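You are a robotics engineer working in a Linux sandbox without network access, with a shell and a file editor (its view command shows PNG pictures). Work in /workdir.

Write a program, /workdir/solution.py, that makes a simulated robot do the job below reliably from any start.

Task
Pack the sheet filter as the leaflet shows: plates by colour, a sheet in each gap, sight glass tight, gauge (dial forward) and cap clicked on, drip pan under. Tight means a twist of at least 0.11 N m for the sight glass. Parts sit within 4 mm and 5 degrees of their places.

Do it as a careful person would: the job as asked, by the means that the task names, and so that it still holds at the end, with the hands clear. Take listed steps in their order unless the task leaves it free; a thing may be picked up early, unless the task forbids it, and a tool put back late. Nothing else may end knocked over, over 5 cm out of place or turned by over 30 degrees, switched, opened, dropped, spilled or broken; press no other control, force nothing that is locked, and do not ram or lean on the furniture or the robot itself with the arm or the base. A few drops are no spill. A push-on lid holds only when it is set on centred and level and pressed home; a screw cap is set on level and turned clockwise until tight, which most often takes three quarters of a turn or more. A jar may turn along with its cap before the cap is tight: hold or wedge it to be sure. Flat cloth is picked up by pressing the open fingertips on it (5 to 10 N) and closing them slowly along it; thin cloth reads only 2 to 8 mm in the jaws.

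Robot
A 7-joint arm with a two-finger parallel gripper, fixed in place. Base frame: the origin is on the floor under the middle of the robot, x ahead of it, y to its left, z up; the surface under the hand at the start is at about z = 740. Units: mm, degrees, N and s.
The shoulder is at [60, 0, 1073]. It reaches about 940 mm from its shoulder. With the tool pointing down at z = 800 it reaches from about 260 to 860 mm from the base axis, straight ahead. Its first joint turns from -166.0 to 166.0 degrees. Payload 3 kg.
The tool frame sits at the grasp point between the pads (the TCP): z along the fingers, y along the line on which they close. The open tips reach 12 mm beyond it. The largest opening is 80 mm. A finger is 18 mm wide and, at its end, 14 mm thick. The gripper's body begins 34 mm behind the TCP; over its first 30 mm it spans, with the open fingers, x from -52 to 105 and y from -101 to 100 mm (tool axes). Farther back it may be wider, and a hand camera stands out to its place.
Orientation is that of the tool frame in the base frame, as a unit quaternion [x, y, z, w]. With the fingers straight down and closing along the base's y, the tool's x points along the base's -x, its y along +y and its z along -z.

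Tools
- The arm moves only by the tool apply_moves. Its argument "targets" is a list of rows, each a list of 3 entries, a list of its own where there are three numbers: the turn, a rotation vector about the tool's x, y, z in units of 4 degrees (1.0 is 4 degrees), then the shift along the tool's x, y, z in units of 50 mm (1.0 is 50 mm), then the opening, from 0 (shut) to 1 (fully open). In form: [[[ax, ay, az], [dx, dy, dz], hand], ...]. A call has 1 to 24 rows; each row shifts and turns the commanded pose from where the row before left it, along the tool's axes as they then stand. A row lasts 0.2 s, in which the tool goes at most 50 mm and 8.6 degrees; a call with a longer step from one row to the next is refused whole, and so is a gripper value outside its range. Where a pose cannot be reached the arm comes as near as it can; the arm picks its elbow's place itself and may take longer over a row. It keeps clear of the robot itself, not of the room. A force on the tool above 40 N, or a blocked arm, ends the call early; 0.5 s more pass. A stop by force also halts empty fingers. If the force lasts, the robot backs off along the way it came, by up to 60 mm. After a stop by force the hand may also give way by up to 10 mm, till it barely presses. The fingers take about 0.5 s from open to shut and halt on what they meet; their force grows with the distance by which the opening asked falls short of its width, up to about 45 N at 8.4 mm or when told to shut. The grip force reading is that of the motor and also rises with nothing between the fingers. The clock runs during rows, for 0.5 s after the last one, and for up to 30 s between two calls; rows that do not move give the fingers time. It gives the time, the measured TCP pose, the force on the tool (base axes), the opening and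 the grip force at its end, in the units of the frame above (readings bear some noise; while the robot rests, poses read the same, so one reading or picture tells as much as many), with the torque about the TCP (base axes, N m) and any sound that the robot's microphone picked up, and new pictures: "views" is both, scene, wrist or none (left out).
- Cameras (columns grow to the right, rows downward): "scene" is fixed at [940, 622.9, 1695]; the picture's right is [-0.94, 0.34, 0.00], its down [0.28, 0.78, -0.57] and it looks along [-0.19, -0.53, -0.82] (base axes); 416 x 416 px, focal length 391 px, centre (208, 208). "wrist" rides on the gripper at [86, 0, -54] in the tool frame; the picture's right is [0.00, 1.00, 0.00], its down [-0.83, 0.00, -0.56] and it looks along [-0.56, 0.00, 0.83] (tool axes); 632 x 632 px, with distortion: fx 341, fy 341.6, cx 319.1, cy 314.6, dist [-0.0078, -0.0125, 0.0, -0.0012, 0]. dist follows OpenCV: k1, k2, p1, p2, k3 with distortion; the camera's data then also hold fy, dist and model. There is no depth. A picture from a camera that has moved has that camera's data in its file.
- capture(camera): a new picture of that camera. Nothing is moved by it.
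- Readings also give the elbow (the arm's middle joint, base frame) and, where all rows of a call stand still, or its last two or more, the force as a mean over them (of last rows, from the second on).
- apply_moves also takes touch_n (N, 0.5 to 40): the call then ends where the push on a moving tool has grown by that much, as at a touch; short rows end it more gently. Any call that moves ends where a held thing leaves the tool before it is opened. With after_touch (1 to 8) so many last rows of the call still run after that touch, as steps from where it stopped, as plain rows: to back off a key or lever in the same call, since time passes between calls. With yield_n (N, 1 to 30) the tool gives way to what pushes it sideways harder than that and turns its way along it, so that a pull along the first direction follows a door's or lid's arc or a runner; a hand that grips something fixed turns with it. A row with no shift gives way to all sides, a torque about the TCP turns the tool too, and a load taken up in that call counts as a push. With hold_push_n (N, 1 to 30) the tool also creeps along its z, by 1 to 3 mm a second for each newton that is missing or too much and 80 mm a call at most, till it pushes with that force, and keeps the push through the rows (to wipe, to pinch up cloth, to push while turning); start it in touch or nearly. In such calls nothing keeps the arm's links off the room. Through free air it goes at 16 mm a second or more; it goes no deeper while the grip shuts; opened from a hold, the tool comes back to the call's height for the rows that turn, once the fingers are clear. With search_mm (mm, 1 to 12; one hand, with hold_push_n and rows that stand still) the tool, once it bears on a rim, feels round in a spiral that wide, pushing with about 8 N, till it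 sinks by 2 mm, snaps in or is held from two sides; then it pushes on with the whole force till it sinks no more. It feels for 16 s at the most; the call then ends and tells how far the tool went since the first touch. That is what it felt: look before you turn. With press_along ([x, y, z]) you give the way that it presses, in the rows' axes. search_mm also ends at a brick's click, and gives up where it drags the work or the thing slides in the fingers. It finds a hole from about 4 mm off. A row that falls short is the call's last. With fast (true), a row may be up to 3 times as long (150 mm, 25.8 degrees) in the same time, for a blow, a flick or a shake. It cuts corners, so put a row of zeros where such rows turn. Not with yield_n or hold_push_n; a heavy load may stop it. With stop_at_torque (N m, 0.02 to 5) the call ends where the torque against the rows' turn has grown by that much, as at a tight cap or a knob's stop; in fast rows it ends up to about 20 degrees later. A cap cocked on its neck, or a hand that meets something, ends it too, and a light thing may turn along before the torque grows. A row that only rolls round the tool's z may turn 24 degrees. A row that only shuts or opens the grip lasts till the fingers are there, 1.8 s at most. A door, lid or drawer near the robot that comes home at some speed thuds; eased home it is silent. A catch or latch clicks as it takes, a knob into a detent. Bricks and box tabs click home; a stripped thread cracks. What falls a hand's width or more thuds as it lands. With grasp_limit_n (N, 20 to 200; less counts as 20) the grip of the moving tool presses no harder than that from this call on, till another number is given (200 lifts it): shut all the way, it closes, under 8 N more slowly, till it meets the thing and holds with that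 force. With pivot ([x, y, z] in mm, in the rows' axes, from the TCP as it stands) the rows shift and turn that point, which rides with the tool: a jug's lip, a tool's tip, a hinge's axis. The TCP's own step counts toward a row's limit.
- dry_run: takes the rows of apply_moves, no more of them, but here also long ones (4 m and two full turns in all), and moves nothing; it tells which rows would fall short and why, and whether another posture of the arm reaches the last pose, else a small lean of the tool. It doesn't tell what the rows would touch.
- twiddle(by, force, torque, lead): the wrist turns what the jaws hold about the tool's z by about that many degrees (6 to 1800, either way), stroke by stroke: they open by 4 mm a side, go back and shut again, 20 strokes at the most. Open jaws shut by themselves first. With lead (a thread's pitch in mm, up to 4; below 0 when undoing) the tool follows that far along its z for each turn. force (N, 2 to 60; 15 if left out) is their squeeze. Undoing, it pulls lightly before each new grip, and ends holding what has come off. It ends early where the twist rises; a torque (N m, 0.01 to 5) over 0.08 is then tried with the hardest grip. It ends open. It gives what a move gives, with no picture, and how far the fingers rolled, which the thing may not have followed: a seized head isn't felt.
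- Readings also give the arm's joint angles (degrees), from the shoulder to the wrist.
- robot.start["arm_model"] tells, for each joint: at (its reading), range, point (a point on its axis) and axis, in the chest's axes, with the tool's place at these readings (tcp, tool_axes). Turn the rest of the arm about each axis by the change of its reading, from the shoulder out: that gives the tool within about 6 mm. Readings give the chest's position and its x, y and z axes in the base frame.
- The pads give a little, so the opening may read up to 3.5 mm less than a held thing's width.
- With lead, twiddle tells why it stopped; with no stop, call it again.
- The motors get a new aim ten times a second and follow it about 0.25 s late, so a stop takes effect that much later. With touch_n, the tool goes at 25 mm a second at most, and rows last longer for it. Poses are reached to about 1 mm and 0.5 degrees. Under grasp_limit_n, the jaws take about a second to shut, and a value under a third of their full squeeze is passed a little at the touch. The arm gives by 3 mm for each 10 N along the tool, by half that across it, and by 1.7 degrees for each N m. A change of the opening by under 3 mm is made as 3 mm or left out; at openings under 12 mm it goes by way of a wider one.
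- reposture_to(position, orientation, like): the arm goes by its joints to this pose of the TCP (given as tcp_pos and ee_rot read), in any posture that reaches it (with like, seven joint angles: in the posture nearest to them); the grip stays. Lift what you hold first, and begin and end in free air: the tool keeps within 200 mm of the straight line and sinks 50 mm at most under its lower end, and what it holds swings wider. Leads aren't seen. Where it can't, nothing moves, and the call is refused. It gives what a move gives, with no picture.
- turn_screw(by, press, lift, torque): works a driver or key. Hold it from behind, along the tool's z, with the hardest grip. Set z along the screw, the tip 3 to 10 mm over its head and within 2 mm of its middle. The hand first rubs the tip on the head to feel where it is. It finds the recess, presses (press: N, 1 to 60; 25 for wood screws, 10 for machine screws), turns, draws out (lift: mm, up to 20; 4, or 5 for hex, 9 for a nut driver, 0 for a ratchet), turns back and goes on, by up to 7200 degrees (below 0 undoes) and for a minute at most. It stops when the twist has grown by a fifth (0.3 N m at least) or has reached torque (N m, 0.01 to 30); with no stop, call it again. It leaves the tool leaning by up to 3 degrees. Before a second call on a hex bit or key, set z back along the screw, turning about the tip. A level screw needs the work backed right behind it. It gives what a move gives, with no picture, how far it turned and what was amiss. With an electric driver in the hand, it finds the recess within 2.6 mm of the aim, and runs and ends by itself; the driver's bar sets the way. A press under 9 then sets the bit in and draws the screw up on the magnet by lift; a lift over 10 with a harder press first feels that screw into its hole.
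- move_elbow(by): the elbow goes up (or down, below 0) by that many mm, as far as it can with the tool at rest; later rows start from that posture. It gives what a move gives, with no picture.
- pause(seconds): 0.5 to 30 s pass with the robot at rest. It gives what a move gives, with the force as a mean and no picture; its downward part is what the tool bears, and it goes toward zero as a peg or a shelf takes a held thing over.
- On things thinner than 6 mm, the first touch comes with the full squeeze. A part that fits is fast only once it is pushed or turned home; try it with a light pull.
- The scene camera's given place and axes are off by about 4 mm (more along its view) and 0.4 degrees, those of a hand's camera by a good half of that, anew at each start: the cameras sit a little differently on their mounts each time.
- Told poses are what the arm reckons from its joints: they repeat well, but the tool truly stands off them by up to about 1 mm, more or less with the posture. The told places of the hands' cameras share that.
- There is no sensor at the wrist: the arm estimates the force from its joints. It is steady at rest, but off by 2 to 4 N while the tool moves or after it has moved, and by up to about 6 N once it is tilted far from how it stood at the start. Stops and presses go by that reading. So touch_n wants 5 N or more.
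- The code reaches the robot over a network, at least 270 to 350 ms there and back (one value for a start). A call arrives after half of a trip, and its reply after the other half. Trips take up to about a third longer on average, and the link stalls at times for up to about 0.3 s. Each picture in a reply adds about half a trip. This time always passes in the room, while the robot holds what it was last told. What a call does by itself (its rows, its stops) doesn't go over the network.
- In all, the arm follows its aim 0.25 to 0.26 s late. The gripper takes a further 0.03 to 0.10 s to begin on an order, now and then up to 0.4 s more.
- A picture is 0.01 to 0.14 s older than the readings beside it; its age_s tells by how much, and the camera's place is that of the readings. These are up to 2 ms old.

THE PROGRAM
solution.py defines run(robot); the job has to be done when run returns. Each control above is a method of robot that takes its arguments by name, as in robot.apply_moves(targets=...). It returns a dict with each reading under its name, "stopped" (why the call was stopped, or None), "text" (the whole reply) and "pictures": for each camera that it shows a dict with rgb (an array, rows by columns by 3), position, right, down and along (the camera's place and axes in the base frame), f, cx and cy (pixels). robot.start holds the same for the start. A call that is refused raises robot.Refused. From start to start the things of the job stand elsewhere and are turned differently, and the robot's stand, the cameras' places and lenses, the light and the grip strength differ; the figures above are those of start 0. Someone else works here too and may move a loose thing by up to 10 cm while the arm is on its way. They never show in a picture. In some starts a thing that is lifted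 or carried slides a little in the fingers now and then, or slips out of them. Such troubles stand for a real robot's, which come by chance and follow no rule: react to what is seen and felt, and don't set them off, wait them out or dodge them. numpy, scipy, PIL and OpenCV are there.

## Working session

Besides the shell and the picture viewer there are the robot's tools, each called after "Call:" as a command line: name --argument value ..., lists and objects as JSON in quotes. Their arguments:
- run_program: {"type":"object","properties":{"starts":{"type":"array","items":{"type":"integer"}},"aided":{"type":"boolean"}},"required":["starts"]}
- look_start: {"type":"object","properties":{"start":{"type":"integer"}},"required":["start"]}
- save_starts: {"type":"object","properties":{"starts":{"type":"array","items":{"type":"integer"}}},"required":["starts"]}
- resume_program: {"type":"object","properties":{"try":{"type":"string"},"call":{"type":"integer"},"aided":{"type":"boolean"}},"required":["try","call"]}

Start 0 reads:
t: 0.0
tcp_pos: [469.5, 265.5, 1045.4]
ee_rot: [0.0, 1.0, 0.0, 0.0]
ft_force: [0.0, 0.0, 0.0]
wrist_torque: [0.0, 0.0, 0.0]
grip_width: 80.0
grasp_force: 0.1
joint angles: [32.9, -8.4, 0.0, 132.3, 0.0, 56.1, 33.0]
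elbow: [88.9, 19.0, 1397.9]
chest position: [0.0, 0.0, 1072.9]
chest axes: [[1.0, -0.0002, 0.0], [0.0002, 1.0, 0.0], [0.0, 0.0, 1.0]]
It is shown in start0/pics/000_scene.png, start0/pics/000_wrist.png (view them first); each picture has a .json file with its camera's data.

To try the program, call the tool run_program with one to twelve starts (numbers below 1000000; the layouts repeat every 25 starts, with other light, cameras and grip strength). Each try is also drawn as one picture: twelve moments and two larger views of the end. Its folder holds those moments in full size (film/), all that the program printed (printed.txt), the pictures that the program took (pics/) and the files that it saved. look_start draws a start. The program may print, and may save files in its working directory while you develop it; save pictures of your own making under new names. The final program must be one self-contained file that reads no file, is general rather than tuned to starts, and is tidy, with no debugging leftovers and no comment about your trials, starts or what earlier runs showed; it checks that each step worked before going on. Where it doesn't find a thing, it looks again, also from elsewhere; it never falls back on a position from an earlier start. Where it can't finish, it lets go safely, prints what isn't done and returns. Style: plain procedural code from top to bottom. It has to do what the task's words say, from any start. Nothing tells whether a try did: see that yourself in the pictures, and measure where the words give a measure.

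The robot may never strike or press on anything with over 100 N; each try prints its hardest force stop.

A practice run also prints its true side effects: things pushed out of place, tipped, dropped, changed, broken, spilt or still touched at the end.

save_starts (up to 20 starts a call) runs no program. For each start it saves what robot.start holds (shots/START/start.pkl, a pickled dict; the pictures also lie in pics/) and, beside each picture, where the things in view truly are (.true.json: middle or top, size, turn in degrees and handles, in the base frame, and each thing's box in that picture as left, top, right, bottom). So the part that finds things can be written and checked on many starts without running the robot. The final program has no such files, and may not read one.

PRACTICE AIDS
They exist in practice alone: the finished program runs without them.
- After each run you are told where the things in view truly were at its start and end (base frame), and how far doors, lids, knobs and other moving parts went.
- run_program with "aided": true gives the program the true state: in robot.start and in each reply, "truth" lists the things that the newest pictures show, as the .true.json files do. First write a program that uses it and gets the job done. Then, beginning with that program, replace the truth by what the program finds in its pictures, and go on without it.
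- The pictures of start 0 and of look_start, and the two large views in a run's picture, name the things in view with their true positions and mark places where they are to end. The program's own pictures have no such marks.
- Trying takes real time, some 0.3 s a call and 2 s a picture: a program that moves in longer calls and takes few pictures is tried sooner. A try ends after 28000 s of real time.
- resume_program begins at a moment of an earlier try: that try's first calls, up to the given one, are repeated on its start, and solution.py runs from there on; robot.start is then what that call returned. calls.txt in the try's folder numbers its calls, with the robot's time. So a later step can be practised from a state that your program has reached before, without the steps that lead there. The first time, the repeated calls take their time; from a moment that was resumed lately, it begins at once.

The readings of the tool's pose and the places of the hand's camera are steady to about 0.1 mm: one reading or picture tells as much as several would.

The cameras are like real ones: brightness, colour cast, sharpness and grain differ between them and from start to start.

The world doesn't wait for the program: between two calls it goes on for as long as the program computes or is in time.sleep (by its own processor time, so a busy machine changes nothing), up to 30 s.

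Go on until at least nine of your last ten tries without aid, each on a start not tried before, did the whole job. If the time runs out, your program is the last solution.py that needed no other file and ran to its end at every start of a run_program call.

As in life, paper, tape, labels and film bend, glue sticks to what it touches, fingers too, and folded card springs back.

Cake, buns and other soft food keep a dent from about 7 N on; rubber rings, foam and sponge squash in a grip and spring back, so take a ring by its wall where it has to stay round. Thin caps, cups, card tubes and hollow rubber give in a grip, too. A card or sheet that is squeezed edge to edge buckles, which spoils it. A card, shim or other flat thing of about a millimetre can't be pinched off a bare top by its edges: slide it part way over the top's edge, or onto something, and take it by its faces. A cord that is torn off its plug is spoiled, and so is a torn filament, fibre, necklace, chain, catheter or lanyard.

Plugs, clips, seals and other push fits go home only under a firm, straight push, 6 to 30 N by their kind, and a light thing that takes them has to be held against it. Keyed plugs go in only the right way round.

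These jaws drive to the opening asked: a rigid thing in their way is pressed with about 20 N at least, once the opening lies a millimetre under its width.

```bash
cd /workdir; ls -laR . | head -50; cat start0/pics/*.json; nproc; python3 -c "import cv2, numpy, scipy; print(cv2.__version__, numpy.__version__, scipy.__version__)"
```

```text
.:
total 16
drwxr-xr-x  4 agent agent 4096 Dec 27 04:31 .
drwxr-xr-x 22 root  root  4096 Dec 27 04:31 ..
drwxr-xr-x  2 agent agent 4096 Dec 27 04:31 pics
drwxr-xr-x  3 agent agent 4096 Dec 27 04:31 start0

./pics:
total 8
drwxr-xr-x 2 agent agent 4096 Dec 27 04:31 .
drwxr-xr-x 4 agent agent 4096 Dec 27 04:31 ..

./start0:
total 12
drwxr-xr-x 3 agent agent 4096 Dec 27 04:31 .
drwxr-xr-x 4 agent agent 4096 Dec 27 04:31 ..
drwxr-xr-x 2 agent agent 4096 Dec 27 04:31 pics

./start0/pics:
total 844
drwxr-xr-x 2 agent agent   4096 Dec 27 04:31 .
drwxr-xr-x 3 agent agent   4096 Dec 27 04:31 ..
-rw-r--r-- 1 agent agent    195 Jan  1  1970 000_scene.json
-rw-r--r-- 1 agent agent 310311 Jan  1  1970 000_scene.png
-rw-r--r-- 1 agent agent    267 Jan  1  1970 000_wrist.json
-rw-r--r-- 1 agent agent 534105 Jan  1  1970 000_wrist.png
{"position": [940.0, 622.9, 1695.0], "right": [-0.9412, 0.3378, 0.0], "down": [0.2785, 0.776, -0.5659], "along": [-0.1911, -0.5326, -0.8245], "f": 390.8, "cx": 208.0, "cy": 208.0, "age_s": 0.039}{"position": [384.0, 265.7, 1100.0], "right": [0.0004, 1.0, 0.001], "down": [0.8271, -0.0008, 0.562], "along": [0.562, 0.0006, -0.8271], "f": 341.0, "cx": 319.1, "cy": 314.6, "fy": 341.6, "dist": [-0.0078, -0.0125, 0.0, -0.0012, 0], "model": "radial", "age_s": 0.025}2
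4.12.0 2.3.5 1.16.1
```

View /workdir/start0/pics/000_scene.png

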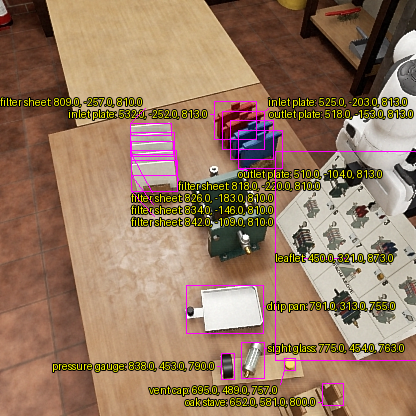

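View /workdir/start0/pics/000_wrist.png

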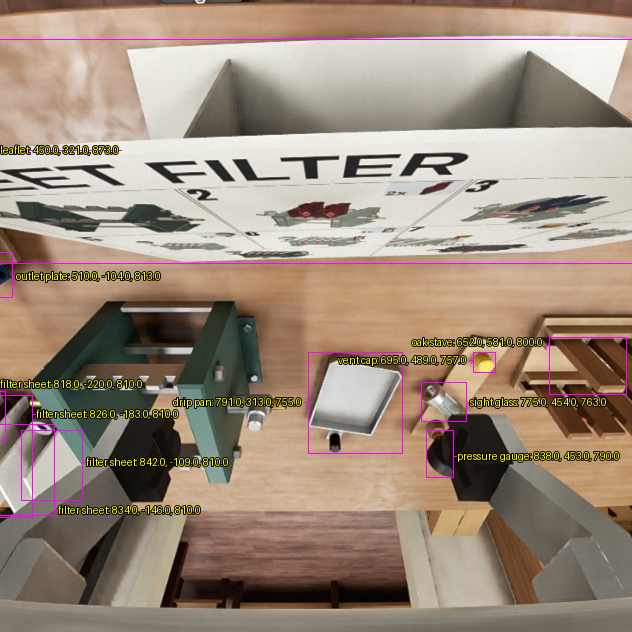

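Call:
save_starts --starts '[0,1,2,3,4,5,6,7,8,9,10,11,12,13,14,15,16,17,18,19]'

```text
shots/0: start.pkl, pics/000_scene.true.json, pics/000_wrist.true.json
shots/1: start.pkl, pics/000_scene.true.json, pics/000_wrist.true.json
shots/2: start.pkl, pics/000_scene.true.json, pics/000_wrist.true.json
shots/3: start.pkl, pics/000_scene.true.json, pics/000_wrist.true.json
shots/4: start.pkl, pics/000_scene.true.json, pics/000_wrist.true.json
shots/5: start.pkl, pics/000_scene.true.json, pics/000_wrist.true.json
shots/6: start.pkl, pics/000_scene.true.json, pics/000_wrist.true.json
shots/7: start.pkl, pics/000_scene.true.json, pics/000_wrist.true.json
shots/8: start.pkl, pics/000_scene.true.json, pics/000_wrist.true.json
shots/9: start.pkl, pics/000_scene.true.json, pics/000_wrist.true.json
shots/10: start.pkl, pics/000_scene.true.json, pics/000_wrist.true.json
shots/11: start.pkl, pics/000_scene.true.json, pics/000_wrist.true.json
shots/12: start.pkl, pics/000_scene.true.json, pics/000_wrist.true.json
shots/13: start.pkl, pics/000_scene.true.json, pics/000_wrist.true.json
shots/14: start.pkl, pics/000_scene.true.json, pics/000_wrist.true.json
shots/15: start.pkl, pics/000_scene.true.json, pics/000_wrist.true.json
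shots/16: start.pkl, pics/000_scene.true.json, pics/000_wrist.true.json
shots/17: start.pkl, pics/000_scene.true.json, pics/000_wrist.true.json
shots/18: start.pkl, pics/000_scene.true.json, pics/000_wrist.true.json
shots/19: start.pkl, pics/000_scene.true.json, pics/000_wrist.true.json
```

Call:
look_start --start 1

```text
t: 0.0
tcp_pos: [453.8, -25.1, 1077.7]
ee_rot: [-0.001, 1.0, 0.0, 0.0]
ft_force: [0.0, 0.0, 0.0]
wrist_torque: [0.0, 0.0, 0.0]
grip_width: 80.0
grasp_force: 0.1
joint angles: [-1.3, -27.3, -2.2, 145.2, -1.1, 62.1, -2.8]
elbow: [-12.2, -1.0, 1392.1]
chest position: [-0.0, 0.1, 1072.9]
chest axes: [[1.0, -0.0002, 0.0], [0.0002, 1.0, 0.0], [0.0, 0.0, 1.0]]
pictures: runs/002_start1/pics/000_scene.png, runs/002_start1/pics/000_wrist.png
```

```bash
cd /workdir; ls -R shots/0 runs; cat shots/0/pics/000_scene.true.json | python3 -m json.tool --compact; echo; cat shots/0/pics/000_wrist.true.json; python3 -c "
import pickle
d=pickle.load(open('shots/0/start.pkl','rb'))
for k,v in d.items():
    if k=='pictures':
        for c,p in v.items(): print(c,{a:(b if a!='rgb' else b.shape) for a,b in p.items()})
    else: print(k,v)
"
```

```text
runs:
002_start1

runs/002_start1:
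pics

runs/002_start1/pics:
000_scene.json
000_scene.png
000_wrist.json
000_wrist.png

shots/0:
pics
start.pkl

shots/0/pics:
000_scene.json
000_scene.png
000_scene.true.json
000_wrist.json
000_wrist.png
000_wrist.true.json
{"time_s":0.0,"things":[{"name":"inlet plate","centre":[532.0,-252.0,813.0],"size":[20.0,152.0,126.0],"yaw":98.0,"tilt":0,"foot_top_z":[750.0,876.0],"box":[214,101,256,139]},{"name":"outlet plate","centre":[518.0,-153.0,813.0],"size":[20.0,152.0,126.0],"yaw":98.0,"tilt":0,"foot_top_z":[750.0,876.0],"box":[230,120,273,159]},{"name":"inlet plate","centre":[525.0,-203.0,813.0],"size":[20.0,152.0,126.0],"yaw":98.0,"tilt":0,"foot_top_z":[750.0,876.0],"box":[222,111,264,149]},{"name":"outlet plate","centre":[510.0,-104.0,813.0],"size":[20.0,152.0,126.0],"yaw":98.0,"tilt":0,"foot_top_z":[750.0,876.0],"box":[238,130,282,168]},{"name":"filter sheet","centre":[809.0,-257.0,810.0],"size":[4.0,120.0,120.0],"yaw":77.0,"tilt":0,"foot_top_z":[750.0,870.0],"box":[130,123,171,135]},{"name":"filter sheet","centre":[818.0,-220.0,810.0],"size":[4.0,120.0,120.0],"yaw":77.0,"tilt":0,"foot_top_z":[750.0,870.0],"box":[130,132,174,156]},{"name":"filter sheet","centre":[826.0,-183.0,810.0],"size":[4.0,120.0,120.0],"yaw":77.0,"tilt":0,"foot_top_z":[750.0,870.0],"box":[131,141,173,154]},{"name":"filter sheet","centre":[834.0,-146.0,810.0],"size":[4.0,120.0,120.0],"yaw":77.0,"tilt":0,"foot_top_z":[750.0,870.0],"box":[131,150,176,175]},{"name":"filter sheet","centre":[842.0,-109.0,810.0],"size":[4.0,120.0,120.0],"yaw":77.0,"tilt":0,"foot_top_z":[750.0,870.0],"box":[131,160,177,191]},{"name":"drip pan","centre":[791.0,313.0,755.0],"size":[104.0,186.0,30.0],"yaw":76.0,"tilt":0,"foot_top_z":[740.0,770.0],"box":[186,285,263,333]},{"name":"pressure gauge","centre":[838.0,453.0,790.0],"size":[50.0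,22.0,77.0],"yaw":76.0,"tilt":0,"foot_top_z":[752.0,829.0],"box":[221,353,234,379]},{"name":"sight glass","centre":[775.0,454.0,763.0],"size":[32.0,32.0,78.0],"yaw":151.0,"tilt":86,"foot_top_z":[740.0,785.0],"box":[241,342,264,378]},{"name":"vent cap","centre":[695.0,489.0,757.0],"size":[22.0,22.0,19.0],"yaw":76.0,"tilt":0,"foot_top_z":[748.0,767.0],"box":[284,358,295,370]},{"name":"leaflet","centre":[450.0,321.0,873.0],"size":[420.0,193.0,265.0],"yaw":92.0,"tilt":0,"foot_top_z":[740.0,1005.0],"box":[275,151,416,360]},{"name":"oak stave","centre":[652.0,581.0,800.0],"size":[28.0,10.0,100.0],"yaw":90.0,"tilt":0,"foot_top_z":[750.0,850.0],"box":[322,383,343,405]}]}

{"time_s": 0.0, "things": [{"name": "inlet plate", "centre": [532.0, -252.0, 813.0], "size": [20.0, 152.0, 126.0], "yaw": 98.0, "tilt": 0, "foot_top_z": [750.0, 876.0]}, {"name": "outlet plate", "centre": [518.0, -153.0, 813.0], "size": [20.0, 152.0, 126.0], "yaw": 98.0, "tilt": 0, "foot_top_z": [750.0, 876.0]}, {"name": "inlet plate", "centre": [525.0, -203.0, 813.0], "size": [20.0, 152.0, 126.0], "yaw": 98.0, "tilt": 0, "foot_top_z": [750.0, 876.0]}, {"name": "outlet plate", "centre": [510.0, -104.0, 813.0], "size": [20.0, 152.0, 126.0], "yaw": 98.0, "tilt": 0, "foot_top_z": [750.0, 876.0], "box": [-18, 252, 12, 297]}, {"name": "filter sheet", "centre": [809.0, -257.0, 810.0], "size": [4.0, 120.0, 120.0], "yaw": 77.0, "tilt": 0, "foot_top_z": [750.0, 870.0]}, {"name": "filter sheet", "centre": [818.0, -220.0, 810.0], "size": [4.0, 120.0, 120.0], "yaw": 77.0, "tilt": 0, "foot_top_z": [750.0, 870.0], "box": [-17, 391, 5, 441]}, {"name": "filter sheet", "centre": [826.0, -183.0, 810.0], "size": [4.0, 120.0, 120.0], "yaw": 77.0, "tilt": 0, "foot_top_z": [750.0, 870.0], "box": [-17, 395, 32, 517]}, {"name": "filter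 sheet", "centre": [834.0, -146.0, 810.0], "size": [4.0, 120.0, 120.0], "yaw": 77.0, "tilt": 0, "foot_top_z": [750.0, 870.0], "box": [-10, 424, 54, 515]}, {"name": "filter sheet", "centre": [842.0, -109.0, 810.0], "size": [4.0, 120.0, 120.0], "yaw": 77.0, "tilt": 0, "foot_top_z": [750.0, 870.0], "box": [21, 430, 82, 500]}, {"name": "drip pan", "centre": [791.0, 313.0, 755.0], "size": [104.0, 186.0, 30.0], "yaw": 76.0, "tilt": 0, "foot_top_z": [740.0, 770.0], "box": [308, 352, 402, 453]}, {"name": "pressure gauge", "centre": [838.0, 453.0, 790.0], "size": [50.0, 22.0, 77.0], "yaw": 76.0, "tilt": 0, "foot_top_z": [752.0, 829.0], "box": [426, 430, 453, 477]}, {"name": "sight glass", "centre": [775.0, 454.0, 763.0], "size": [32.0, 32.0, 78.0], "yaw": 151.0, "tilt": 86, "foot_top_z": [740.0, 785.0], "box": [421, 382, 466, 421]}, {"name": "vent cap", "centre": [695.0, 489.0, 757.0], "size": [22.0, 22.0, 19.0], "yaw": 76.0, "tilt": 0, "foot_top_z": [748.0, 767.0], "box": [473, 352, 495, 372]}, {"name": "leaflet", "centre": [450.0, 321.0, 873.0], "size": [420.0, 193.0, 265.0], "yaw": 92.0, "tilt": 0, "foot_top_z": [740.0, 1005.0], "box": [-18, 39, 653, 263]}, {"name": "oak stave", "centre": [652.0, 581.0, 800.0], "size": [28.0, 10.0, 100.0], "yaw": 90.0, "tilt": 0, "foot_top_z": [750.0, 850.0], "box": [549, 337, 626, 394]}]}stopped None
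text t: 0.0
tcp_pos: [469.5, 265.5, 1045.4]
ee_rot: [0.0, 1.0, 0.0, 0.0]
ft_force: [0.0, 0.0, 0.0]
wrist_torque: [0.0, 0.0, 0.0]
grip_width: 80.0
grasp_force: 0.1
joint angles: [32.9, -8.4, 0.0, 132.3, 0.0, 56.1, 33.0]
elbow: [88.9, 19.0, 1397.9]
chest position: [0.0, 0.0, 1072.9]
chest axes: [[1.0, -0.0002, 0.0], [0.0002, 1.0, 0.0], [0.0, 0.0, 1.0]]
t 0.0
tcp_pos [469.5, 265.5, 1045.4]
ee_rot [0.0, 1.0, 0.0, 0.0]
ft_force [0.0, 0.0, 0.0]
wrist_torque [0.0, 0.0, 0.0]
grip_width 80.0
grasp_force 0.1
joint angles [32.9, -8.4, 0.0, 132.3, 0.0, 56.1, 33.0]
elbow [88.9, 19.0, 1397.9]
chest position [0.0, 0.0, 1072.9]
chest axes [[1.0, -0.0002, 0.0], [0.0002, 1.0, 0.0], [0.0, 0.0, 1.0]]
scene {'position': array([ 940. ,  622.9, 1695. ]), 'right': array([-0.9412,  0.3378,  0.    ]), 'down': array([ 0.2785,  0.776 , -0.5659]), 'along': array([-0.1911, -0.5326, -0.8245]), 'f': 390.8, 'cx': 208.0, 'cy': 208.0, 'age_s': 0.039, 'rgb': (416, 416, 3)}
wrist {'position': array([ 384. ,  265.7, 1100. ]), 'right': array([4.e-04, 1.e+00, 1.e-03]), 'down': array([ 8.271e-01, -8.000e-04,  5.620e-01]), 'along': array([ 5.620e-01,  6.000e-04, -8.271e-01]), 'f': 341.0, 'cx': 319.1, 'cy': 314.6, 'fy': 341.6, 'dist': array([-0.0078, -0.0125,  0.    , -0.0012,  0.    ]), 'model': 'radial', 'age_s': 0.025, 'rgb': (632, 632, 3)}
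arm_model {'at': [32.92, -8.45, 0.04, 132.3, 0.0, 56.14, 32.98], 'range': [[-164.0, 164.0], [-99.0, 99.0], [-164.0, 164.0], [6.0, 174.0], [-164.0, 164.0], [-33.0, 179.0], [-209.0, 119.0]], 'point': [[60.0, 0.0, 0.0], [60.0, 0.0, 0.0], [21.0, -25.2, 312.6], [89.5, 19.2, 324.7], [395.6, 217.7, 179.3], [395.6, 217.7, 179.3], [469.5, 265.5, 72.4]], 'axis': [[0.0, 0.0, 1.0], [-0.5435, 0.8394, 0.0], [-0.1233, -0.0799, 0.9891], [-0.5441, 0.8391, -0.0001], [0.6969, 0.4518, -0.557], [-0.544, 0.8391, -0.0001], [0.0002, 0.0001, -1.0]], 'slides': [False, False, False, False, False, False, False], 'tcp': [469.5, 265.6, -27.6], 'tool_axes': [[-1.0, 0.0004, -0.0002], [0.0004, 1.0, 0.0001], [0.0002, 0.0001, -1.0]]}
```

View /workdir/runs/002_start1/pics/000_scene.png

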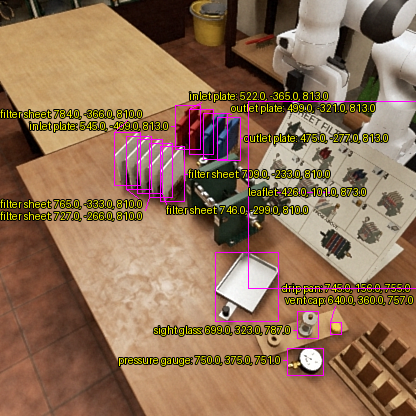

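View /workdir/runs/002_start1/pics/000_wrist.png

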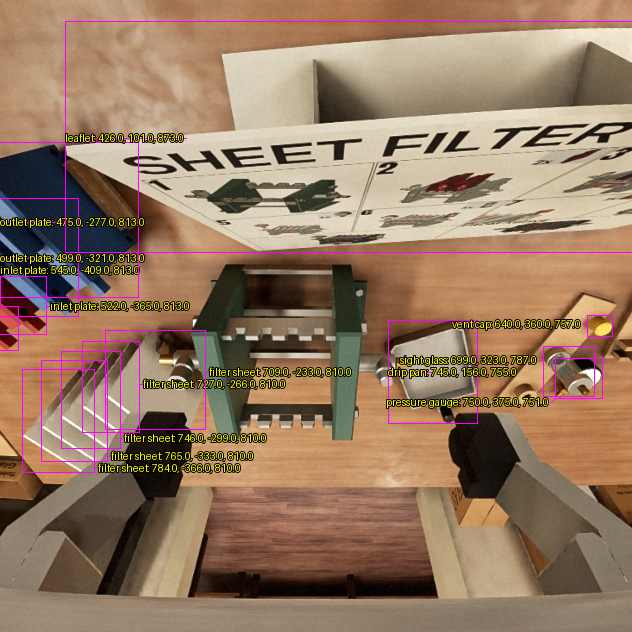

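Call:
save_starts --starts '[20,21,22,23,24]'

```text
shots/20: start.pkl, pics/000_scene.true.json, pics/000_wrist.true.json
shots/21: start.pkl, pics/000_scene.true.json, pics/000_wrist.true.json
shots/22: start.pkl, pics/000_scene.true.json, pics/000_wrist.true.json
shots/23: start.pkl, pics/000_scene.true.json, pics/000_wrist.true.json
shots/24: start.pkl, pics/000_scene.true.json, pics/000_wrist.true.json
```

```bash
cd /workdir; mkdir -p dev view; python3 -c "
import json,pickle
for s in range(25):
    try: d=pickle.load(open(f'shots/{s}/start.pkl','rb'))
    except: continue
    print('==',s,d['tcp_pos'],d['chest position'],d['pictures']['scene']['position'],d['pictures']['scene']['f'],d['pictures']['wrist']['f'],d['pictures']['wrist']['rgb'].shape,d['pictures']['scene']['rgb'].shape)
    T={}
    for c in ['scene','wrist']:
        for t in json.load(open(f'shots/{s}/pics/000_{c}.true.json'))['things']:
            T[(t['name'],tuple(t['centre']))]=t
    for k,t in T.items():
        if t['name'] in('filter sheet',): 
            print('   sh',[int(x) for x in t['centre']],int(t['yaw']),end=';')
        elif 'plate' in t['name']: print('  ',t['name'][:3],[int(x) for x in t['centre']],int(t['yaw']),end=';')
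        else: print('\n  ',t['name'],[int(x) for x in t['centre']],int(t['yaw']),t['tilt'],end='')
    print()
"
```

```text
== 0 [469.5, 265.5, 1045.4] [0.0, 0.0, 1072.9] [ 940.   622.9 1695. ] 390.8 341.0 (632, 632, 3) (416, 416, 3)
   inl [532, -252, 813] 98;   out [518, -153, 813] 98;   inl [525, -203, 813] 98;   out [510, -104, 813] 98;   sh [809, -257, 810] 77;   sh [818, -220, 810] 77;   sh [826, -183, 810] 77;   sh [834, -146, 810] 77;   sh [842, -109, 810] 77;
   drip pan [791, 313, 755] 76 0
   pressure gauge [838, 453, 790] 76 0
   sight glass [775, 454, 763] 151 86
   vent cap [695, 489, 757] 76 0
   leaflet [450, 321, 873] 92 0
   oak stave [652, 581, 800] 90 0
== 1 [453.8, -25.1, 1077.7] [-0.0, 0.1, 1072.9] [1098.3  516.3 1593.2] 389.4 341.0 (632, 632, 3) (416, 416, 3)
   inl [545, -409, 813] 118;   out [499, -321, 813] 118;   inl [522, -365, 813] 118;   out [475, -277, 813] 118;   sh [784, -366, 810] 120;   sh [765, -333, 810] 120;   sh [746, -299, 810] 120;   sh [727, -266, 810] 120;   sh [709, -233, 810] 120;
   drip pan [745, 156, 755] 112 0
   pressure gauge [750, 375, 751] 69 90
   sight glass [699, 323, 787] 74 0
   vent cap [640, 360, 757] 171 0
   leaflet [426, 101, 873] 94 0
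== 2 [377.2, 397.7, 1125.9] [0.0, 0.1, 1073.1] [ 156.4 -614.  1470.9] 355.1 341.0 (632, 632, 3) (416, 416, 3)
   inl [793, 357, 813] -90;   out [794, 257, 813] -90;   inl [793, 307, 813] -90;   out [794, 207, 813] -90;   sh [496, 279, 810] -98;   sh [491, 242, 810] -98;   sh [486, 204, 810] -98;   sh [481, 166, 810] -98;   sh [476, 129, 810] -98;
   drip pan [636, -99, 755] -95 0
   pressure gauge [607, -215, 790] -108 0
   sight glass [701, -240, 764] -13 90
   vent cap [747, -261, 757] -108 0
   sheet holder [486, 204, 757] -98 0
== 3 [311.3, -228.5, 1077.1] [-0.1, -0.1, 1073.1] [ 793.1  720.5 1649. ] 407.7 341.0 (632, 632, 3) (416, 416, 3)
   inl [402, -203, 813] 72;   out [433, -108, 813] 72;   inl [417, -156, 813] 72;   out [448, -61, 813] 72;   sh [594, -229, 810] 55;   sh [616, -198, 810] 55;   sh [638, -167, 810] 55;   sh [660, -136, 810] 55;   sh [682, -105, 810] 55;
   drip pan [550, 316, 755] 110 0
   pressure gauge [607, 497, 790] 101 0
   sight glass [524, 492, 764] -58 90
   vent cap [463, 470, 757] 101 0   pla [425, -132, 753] 72;
== 4 [466.5, -132.5, 1043.8] [-0.2, -0.0, 1073.1] [1122.8  651.7 1592. ] 357.1 341.0 (632, 632, 3) (416, 416, 3)
   inl [460, -162, 813] 107;   out [431, -66, 813] 107;   inl [446, -114, 813] 107;   out [417, -18, 813] 107;   sh [771, -141, 810] 96;   sh [767, -104, 810] 96;   sh [763, -66, 810] 96;   sh [759, -28, 810] 96;   sh [754, 10, 810] 96;
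   drip pan [618, 364, 755] 65 0
   pressure gauge [647, 499, 790] 86 0
   sight glass [570, 505, 787] 86 0
   vent cap [490, 527, 757] 29 0   pla [439, -90, 753] 107;
   sheet holder [763, -66, 757] 96 0
== 5 [166.1, -365.4, 1133.3] [-0.1, -0.2, 1073.1] [1239.6 -187.6 1672.6] 408.4 341.0 (632, 632, 3) (416, 416, 3)
   inl [216, -402, 813] 36;   out [296, -343, 813] 36;   inl [256, -372, 813] 36;   out [337, -313, 813] 36;   sh [479, -596, 810] 55;   sh [501, -564, 810] 55;   sh [523, -533, 810] 55;   sh [544, -502, 810] 55;   sh [566, -471, 810] 55;
   drip pan [754, -224, 755] 18 0
   pressure gauge [885, -96, 790] 40 0
   sight glass [836, -37, 787] 40 0
   vent cap [790, 16, 757] 40 0   pla [276, -358, 753] 36;
== 6 [474.6, -249.5, 1135.2] [0.0, 0.1, 1072.8] [1050.1  625.1 1543.5] 387.1 341.0 (632, 632, 3) (416, 416, 3)
   inl [386, -264, 813] 97;   out [373, -165, 813] 97;   inl [379, -215, 813] 97;   out [367, -115, 813] 97;   sh [629, -160, 810] 63;   sh [646, -126, 810] 63;   sh [664, -92, 810] 63;   sh [681, -59, 810] 63;   sh [699, -25, 810] 63;
   drip pan [567, 294, 755] 118 0
   pressure gauge [651, 458, 790] 98 0
   sight glass [575, 447, 787] 98 0
   vent cap [505, 437, 757] 98 0   pla [376, -190, 753] 97;
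== 7 [235.1, -460.3, 1118.5] [-0.0, -0.1, 1072.9] [1525.2 -225.8 1842.5] 537.7 341.0 (632, 632, 3) (416, 416, 3)
   inl [296, -417, 813] 65;   out [338, -326, 813] 65;   inl [317, -371, 813] 65;   out [359, -280, 813] 65;   sh [474, -573, 810] 61;   sh [493, -540, 810] 61;   sh [511, -507, 810] 61;   sh [530, -473, 810] 61;   sh [548, -440, 810] 61;
   drip pan [795, -160, 755] 54 0
   pressure gauge [950, -143, 790] 32 0
   sight glass [904, -98, 763] -148 93
   vent cap [872, -19, 757] 32 0   pla [327, -348, 753] 65;
== 8 [366.9, 318.2, 1048.6] [0.0, -0.1, 1072.9] [1123.6  852.2 1456.7] 331.7 341.0 (632, 632, 3) (416, 416, 3)
   inl [513, -180, 813] 81;   out [528, -81, 813] 81;   inl [520, -131, 813] 81;   out [536, -32, 813] 81;   sh [861, -78, 810] 90;   sh [861, -40, 810] 90;   sh [861, -2, 810] 90;   sh [861, 36, 810] 90;   sh [861, 74, 810] 90;
   drip pan [730, 328, 755] 121 0
   pressure gauge [794, 482, 790] 79 0
   sight glass [702, 502, 764] 120 90
   vent cap [650, 510, 757] 79 0
   leaflet [401, 402, 873] 89 0
== 9 [503.7, -69.2, 1047.1] [-0.0, 0.1, 1073.1] [  19.8  634.1 1407.7] 412.3 341.0 (632, 632, 3) (416, 416, 3)
   inl [733, 412, 813] -69;   out [769, 319, 813] -69;   inl [751, 366, 813] -69;   out [787, 272, 813] -69;   sh [501, 315, 810] -83;   sh [506, 277, 810] -83;   sh [510, 239, 810] -83;   sh [515, 202, 810] -83;   sh [519, 164, 810] -83;
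   drip pan [619, -124, 755] 73 0
   pressure gauge [594, -254, 752] -17 91
   sight glass [713, -286, 776] -79 69
   vent cap [736, -282, 757] -79 0
   fittings board [659, -297, 752] -79 0
   sheet holder [510, 239, 757] -83 0
== 10 [476.5, 14.2, 1112.8] [-0.0, -0.1, 1073.0] [1233.4 1034.6 1565.8] 519.0 341.0 (632, 632, 3) (416, 416, 3)
   inl [419, -85, 813] 119;   out [371, 3, 813] 119;   inl [395, -41, 813] 119;   out [347, 47, 813] 119;   sh [717, -220, 810] 111;   sh [704, -184, 810] 111;   sh [691, -149, 810] 111;   sh [677, -113, 810] 111;   sh [664, -78, 810] 111;
   drip pan [656, 376, 755] 93 0
   pressure gauge [758, 483, 790] 77 0
   sight glass [683, 501, 787] 77 0
   vent cap [612, 534, 757] 41 0   pla [383, -19, 753] 119;
   leaflet [368, 326, 873] 95 0
   sheet holder [691, -149, 757] 111 0
== 11 [360.5, -99.9, 1090.3] [0.1, 0.0, 1073.0] [1211.8 -345.  1630.9] 380.1 341.0 (632, 632, 3) (416, 416, 3)
   inl [342, -487, 813] 74;   out [370, -391, 813] 74;   inl [356, -439, 813] 74;   out [384, -343, 813] 74;   sh [523, -641, 810] 61;   sh [541, -608, 810] 61;   sh [560, -575, 810] 61;   sh [578, -542, 810] 61;   sh [597, -508, 810] 61;
   drip pan [866, -295, 755] 40 0
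   pressure gauge [899, -193, 756] 15 92
   sight glass [900, -103, 787] 26 0
   vent cap [860, -58, 757] -53 0
   leaflet [590, -93, 873] 46 0
== 12 [338.6, -166.5, 1071.8] [-0.1, -0.0, 1072.8] [  595.1 -1495.6  1704.2] 544.7 341.0 (632, 632, 3) (416, 416, 3)
   inl [90, -528, 813] 27;   out [179, -483, 813] 27;   inl [135, -506, 813] 27;   out [224, -461, 813] 27;   sh [377, -728, 810] 34;   sh [408, -707, 810] 34;   sh [440, -686, 810] 34;   sh [472, -665, 810] 34;   sh [503, -644, 810] 34;
   drip pan [609, -314, 755] -92 0
   pressure gauge [861, -276, 790] 62 0
   sight glass [792, -241, 787] 62 0
   vent cap [730, -209, 757] 62 0
   leaflet [474, -126, 873] 47 0
== 13 [329.6, 369.3, 1103.0] [0.1, 0.1, 1073.0] [1177.4 -424.4 1881.5] 543.8 341.0 (632, 632, 3) (416, 416, 3)
   inl [418, -135, 813] 92;   out [414, -35, 813] 92;   inl [416, -85, 813] 92;   out [412, 15, 813] 92;   sh [673, -37, 810] 95;   sh [670, 1, 810] 95;   sh [667, 39, 810] 95;   sh [664, 77, 810] 95;   sh [661, 115, 810] 95;
   drip pan [612, 413, 755] 73 0
   pressure gauge [606, 570, 790] 80 0
   sight glass [551, 594, 764] -51 90
   vent cap [477, 609, 757] -135 0
   leaflet [295, 380, 873] 91 0
== 14 [306.5, -224.8, 1145.2] [-0.0, 0.0, 1073.0] [1202.  -226.2 1712.2] 346.1 341.0 (632, 632, 3) (416, 416, 3)
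   inl [223, -420, 813] 30;   out [309, -370, 813] 30;   inl [266, -395, 813] 30;   out [353, -345, 813] 30;   sh [430, -619, 810] 46;   sh [456, -592, 810] 46;   sh [483, -564, 810] 46;   sh [509, -537, 810] 46;   sh [535, -509, 810] 46;
   drip pan [756, -258, 755] 10 0
   pressure gauge [946, -122, 759] -128 90
   sight glass [890, -96, 787] 44 0
   vent cap [845, -32, 757] 74 0   pla [288, -383, 753] 30;
== 15 [438.7, 207.2, 1050.7] [-0.0, -0.1, 1073.1] [ 921.1  669.  1580.3] 396.9 341.0 (632, 632, 3) (416, 416, 3)
   inl [512, -281, 813] 68;   out [549, -188, 813] 68;   inl [531, -235, 813] 68;   out [568, -142, 813] 68;   sh [756, -219, 810] 62;   sh [773, -186, 810] 62;   sh [791, -152, 810] 62;   sh [809, -118, 810] 62;   sh [826, -85, 810] 62;
   drip pan [678, 262, 755] 87 0
   pressure gauge [706, 371, 790] 82 0
   sight glass [630, 382, 787] 82 0
   vent cap [560, 392, 757] 82 0
   leaflet [405, 230, 873] 92 0
   fittings board [635, 382, 752] 82 0
   oak stave [602, 531, 800] 90 0
== 16 [449.5, 7.9, 1052.8] [-0.1, 0.3, 1073.1] [1101.4 -879.8 1832.2] 550.8 341.0 (632, 632, 3) (416, 416, 3)
   inl [463, -428, 813] 123;   out [409, -343, 813] 123;   inl [436, -385, 813] 123;   out [383, -301, 813] 123;   sh [677, -490, 810] 67;   sh [692, -455, 810] 67;   sh [707, -420, 810] 67;   sh [721, -385, 810] 67;   sh [736, -350, 810] 67;
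   drip pan [681, 106, 755] -76 0
   pressure gauge [675, 288, 790] 97 0
   sight glass [599, 279, 787] 97 0
   vent cap [534, 258, 757] -40 0
   leaflet [377, 147, 873] 90 0
   fittings board [604, 279, 752] 97 0
== 17 [392.0, 390.0, 1099.1] [-0.0, -0.1, 1072.8] [1081.6  707.3 1559.2] 314.7 341.0 (632, 632, 3) (416, 416, 3)
   inl [512, -290, 813] 91;   out [510, -190, 813] 91;   inl [511, -240, 813] 91;   out [510, -140, 813] 91;   sh [836, -253, 810] 91;   sh [835, -215, 810] 91;   sh [834, -177, 810] 91;   sh [833, -139, 810] 91;   sh [833, -101, 810] 91;
   drip pan [722, 257, 755] 94 0
   pressure gauge [694, 374, 790] 75 0
   sight glass [600, 386, 763] -106 86
   vent cap [553, 414, 757] 75 0
   leaflet [400, 246, 873] 91 0
   oak stave [602, 531, 800] 90 0
   oak stave [602, 573, 800] 90 0
== 18 [376.0, -94.7, 1116.3] [-0.1, 0.0, 1072.9] [  444.6 -1423.   1696.2] 561.6 341.0 (632, 632, 3) (416, 416, 3)
   inl [115, -517, 813] 41;   out [190, -452, 813] 41;   inl [153, -484, 813] 41;   out [228, -419, 813] 41;   sh [381, -603, 810] 25;   sh [415, -588, 810] 25;   sh [450, -572, 810] 25;   sh [484, -556, 810] 25;   sh [519, -540, 810] 25;
   drip pan [628, -243, 755] 73 0
   pressure gauge [775, -116, 759] -95 90
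   sight glass [722, -104, 787] 59 0
   vent cap [643, -62, 757] -173 0
   leaflet [406, -109, 873] 45 0
== 19 [367.2, 369.2, 1121.6] [0.0, 0.1, 1072.8] [1190.2 -751.7 1699.3] 571.5 341.0 (632, 632, 3) (416, 416, 3)
   inl [499, -110, 813] 96;   out [488, -11, 813] 96;   inl [493, -60, 813] 96;   out [482, 39, 813] 96;   sh [641, -250, 810] 56;   sh [662, -218, 810] 56;   sh [683, -186, 810] 56;   sh [704, -155, 810] 56;   sh [726, -123, 810] 56;
   drip pan [754, 329, 755] 88 0
   pressure gauge [622, 409, 764] -148 85
   sight glass [720, 517, 787] 63 0
   vent cap [658, 549, 757] 63 0
   leaflet [499, 394, 873] 89 0
== 20 [452.8, 305.7, 1096.4] [0.1, 0.0, 1073.1] [ 381.  -632.6 1671.5] 401.6 341.0 (632, 632, 3) (416, 416, 3)
   inl [796, 316, 813] -106;   out [769, 219, 813] -106;   inl [783, 267, 813] -106;   out [755, 171, 813] -106;   sh [492, 266, 810] -105;   sh [482, 229, 810] -105;   sh [472, 192, 810] -105;   sh [462, 156, 810] -105;   sh [452, 119, 810] -105;
   drip pan [600, -219, 755] -94 0
   pressure gauge [604, -438, 790] -72 0
   sight glass [678, -414, 787] -72 0
   vent cap [758, -375, 757] -4 0
   sheet holder [472, 192, 757] -105 0
== 21 [412.6, -285.4, 1050.6] [-0.1, -0.1, 1073.2] [ 933.   539.7 1698.9] 372.0 341.0 (632, 632, 3) (416, 416, 3)
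   inl [485, -268, 813] 99;   out [469, -169, 813] 99;   inl [477, -219, 813] 99;   out [460, -120, 813] 99;   sh [708, -300, 810] 106;   sh [697, -264, 810] 106;   sh [687, -227, 810] 106;   sh [677, -190, 810] 106;   sh [666, -154, 810] 106;
   drip pan [716, 242, 755] 104 0
   pressure gauge [744, 382, 790] 88 0
   sight glass [654, 398, 764] -16 90
   vent cap [591, 403, 757] -30 0   pla [473, -194, 753] 99;
   sheet holder [687, -227, 757] 106 0
== 22 [114.9, -355.4, 1042.2] [0.0, -0.0, 1073.2] [  506.8 -1241.7  1887.4] 557.8 341.0 (632, 632, 3) (416, 416, 3)
   inl [256, -552, 813] 43;   out [329, -483, 813] 43;   inl [292, -517, 813] 43;   out [365, -449, 813] 43;   sh [312, -700, 810] 35;   sh [343, -678, 810] 35;   sh [374, -656, 810] 35;   sh [405, -634, 810] 35;   sh [436, -612, 810] 35;
   drip pan [743, -368, 755] 35 0
   pressure gauge [874, -196, 790] 44 0
   sight glass [816, -157, 764] 30 90
   vent cap [771, -91, 757] 44 0   pla [311, -500, 753] 43;
== 23 [436.3, 289.5, 1046.7] [0.0, -0.0, 1073.0] [ 280.  -717.5 1594.9] 378.1 341.0 (632, 632, 3) (416, 416, 3)
   inl [848, 201, 813] -102;   out [827, 103, 813] -102;   inl [838, 152, 813] -102;   out [816, 55, 813] -102;   sh [559, 152, 810] -72;   sh [571, 116, 810] -72;   sh [583, 80, 810] -72;   sh [595, 44, 810] -72;   sh [607, 8, 810] -72;
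   drip pan [545, -319, 755] -75 0
   pressure gauge [544, -449, 756] 83 86
   sight glass [615, -481, 787] -81 0
   vent cap [684, -469, 757] -81 0
   sheet holder [583, 80, 757] -72 0
== 24 [410.6, -91.3, 1088.5] [0.1, 0.1, 1073.0] [ 920.2  735.1 1664.9] 369.3 341.0 (632, 632, 3) (416, 416, 3)
   inl [450, -124, 813] 114;   out [409, -33, 813] 114;   inl [430, -78, 813] 114;   out [389, 13, 813] 114;   sh [644, -106, 810] 107;   sh [633, -69, 810] 107;   sh [622, -33, 810] 107;   sh [611, 4, 810] 107;   sh [600, 40, 810] 107;
   drip pan [622, 471, 755] 98 0
   pressure gauge [682, 593, 790] 79 0
   sight glass [593, 599, 764] 110 90
   vent cap [538, 622, 757] 79 0   pla [420, -56, 753] 114;
   sheet holder [622, -33, 757] 107 0
```

```bash
cd /workdir; python3 -c "
import pickle,numpy as np,cv2
for c,n,sz in (('scene',3,624),('wrist',3,632)):
  for g in range(3):
    ims=[]
    for s in range(g*9,g*9+9):
        if s<25:
            d=pickle.load(open(f'shots/{s}/start.pkl','rb'))
            im=cv2.resize(d['pictures'][c]['rgb'][:,:,::-1],(sz,sz),interpolation=cv2.INTER_CUBIC).copy()
            cv2.putText(im,str(s),(5,25),0,0.9,(0,255,255),2)
        else: im=np.zeros((sz,sz,3),np.uint8)
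        ims.append(im)
    cv2.imwrite(f'view/m_{c}{g}.png',np.vstack([np.hstack(ims[i*3:i*3+3]) for i in range(3)]))
"
```

```text
(no output)
```

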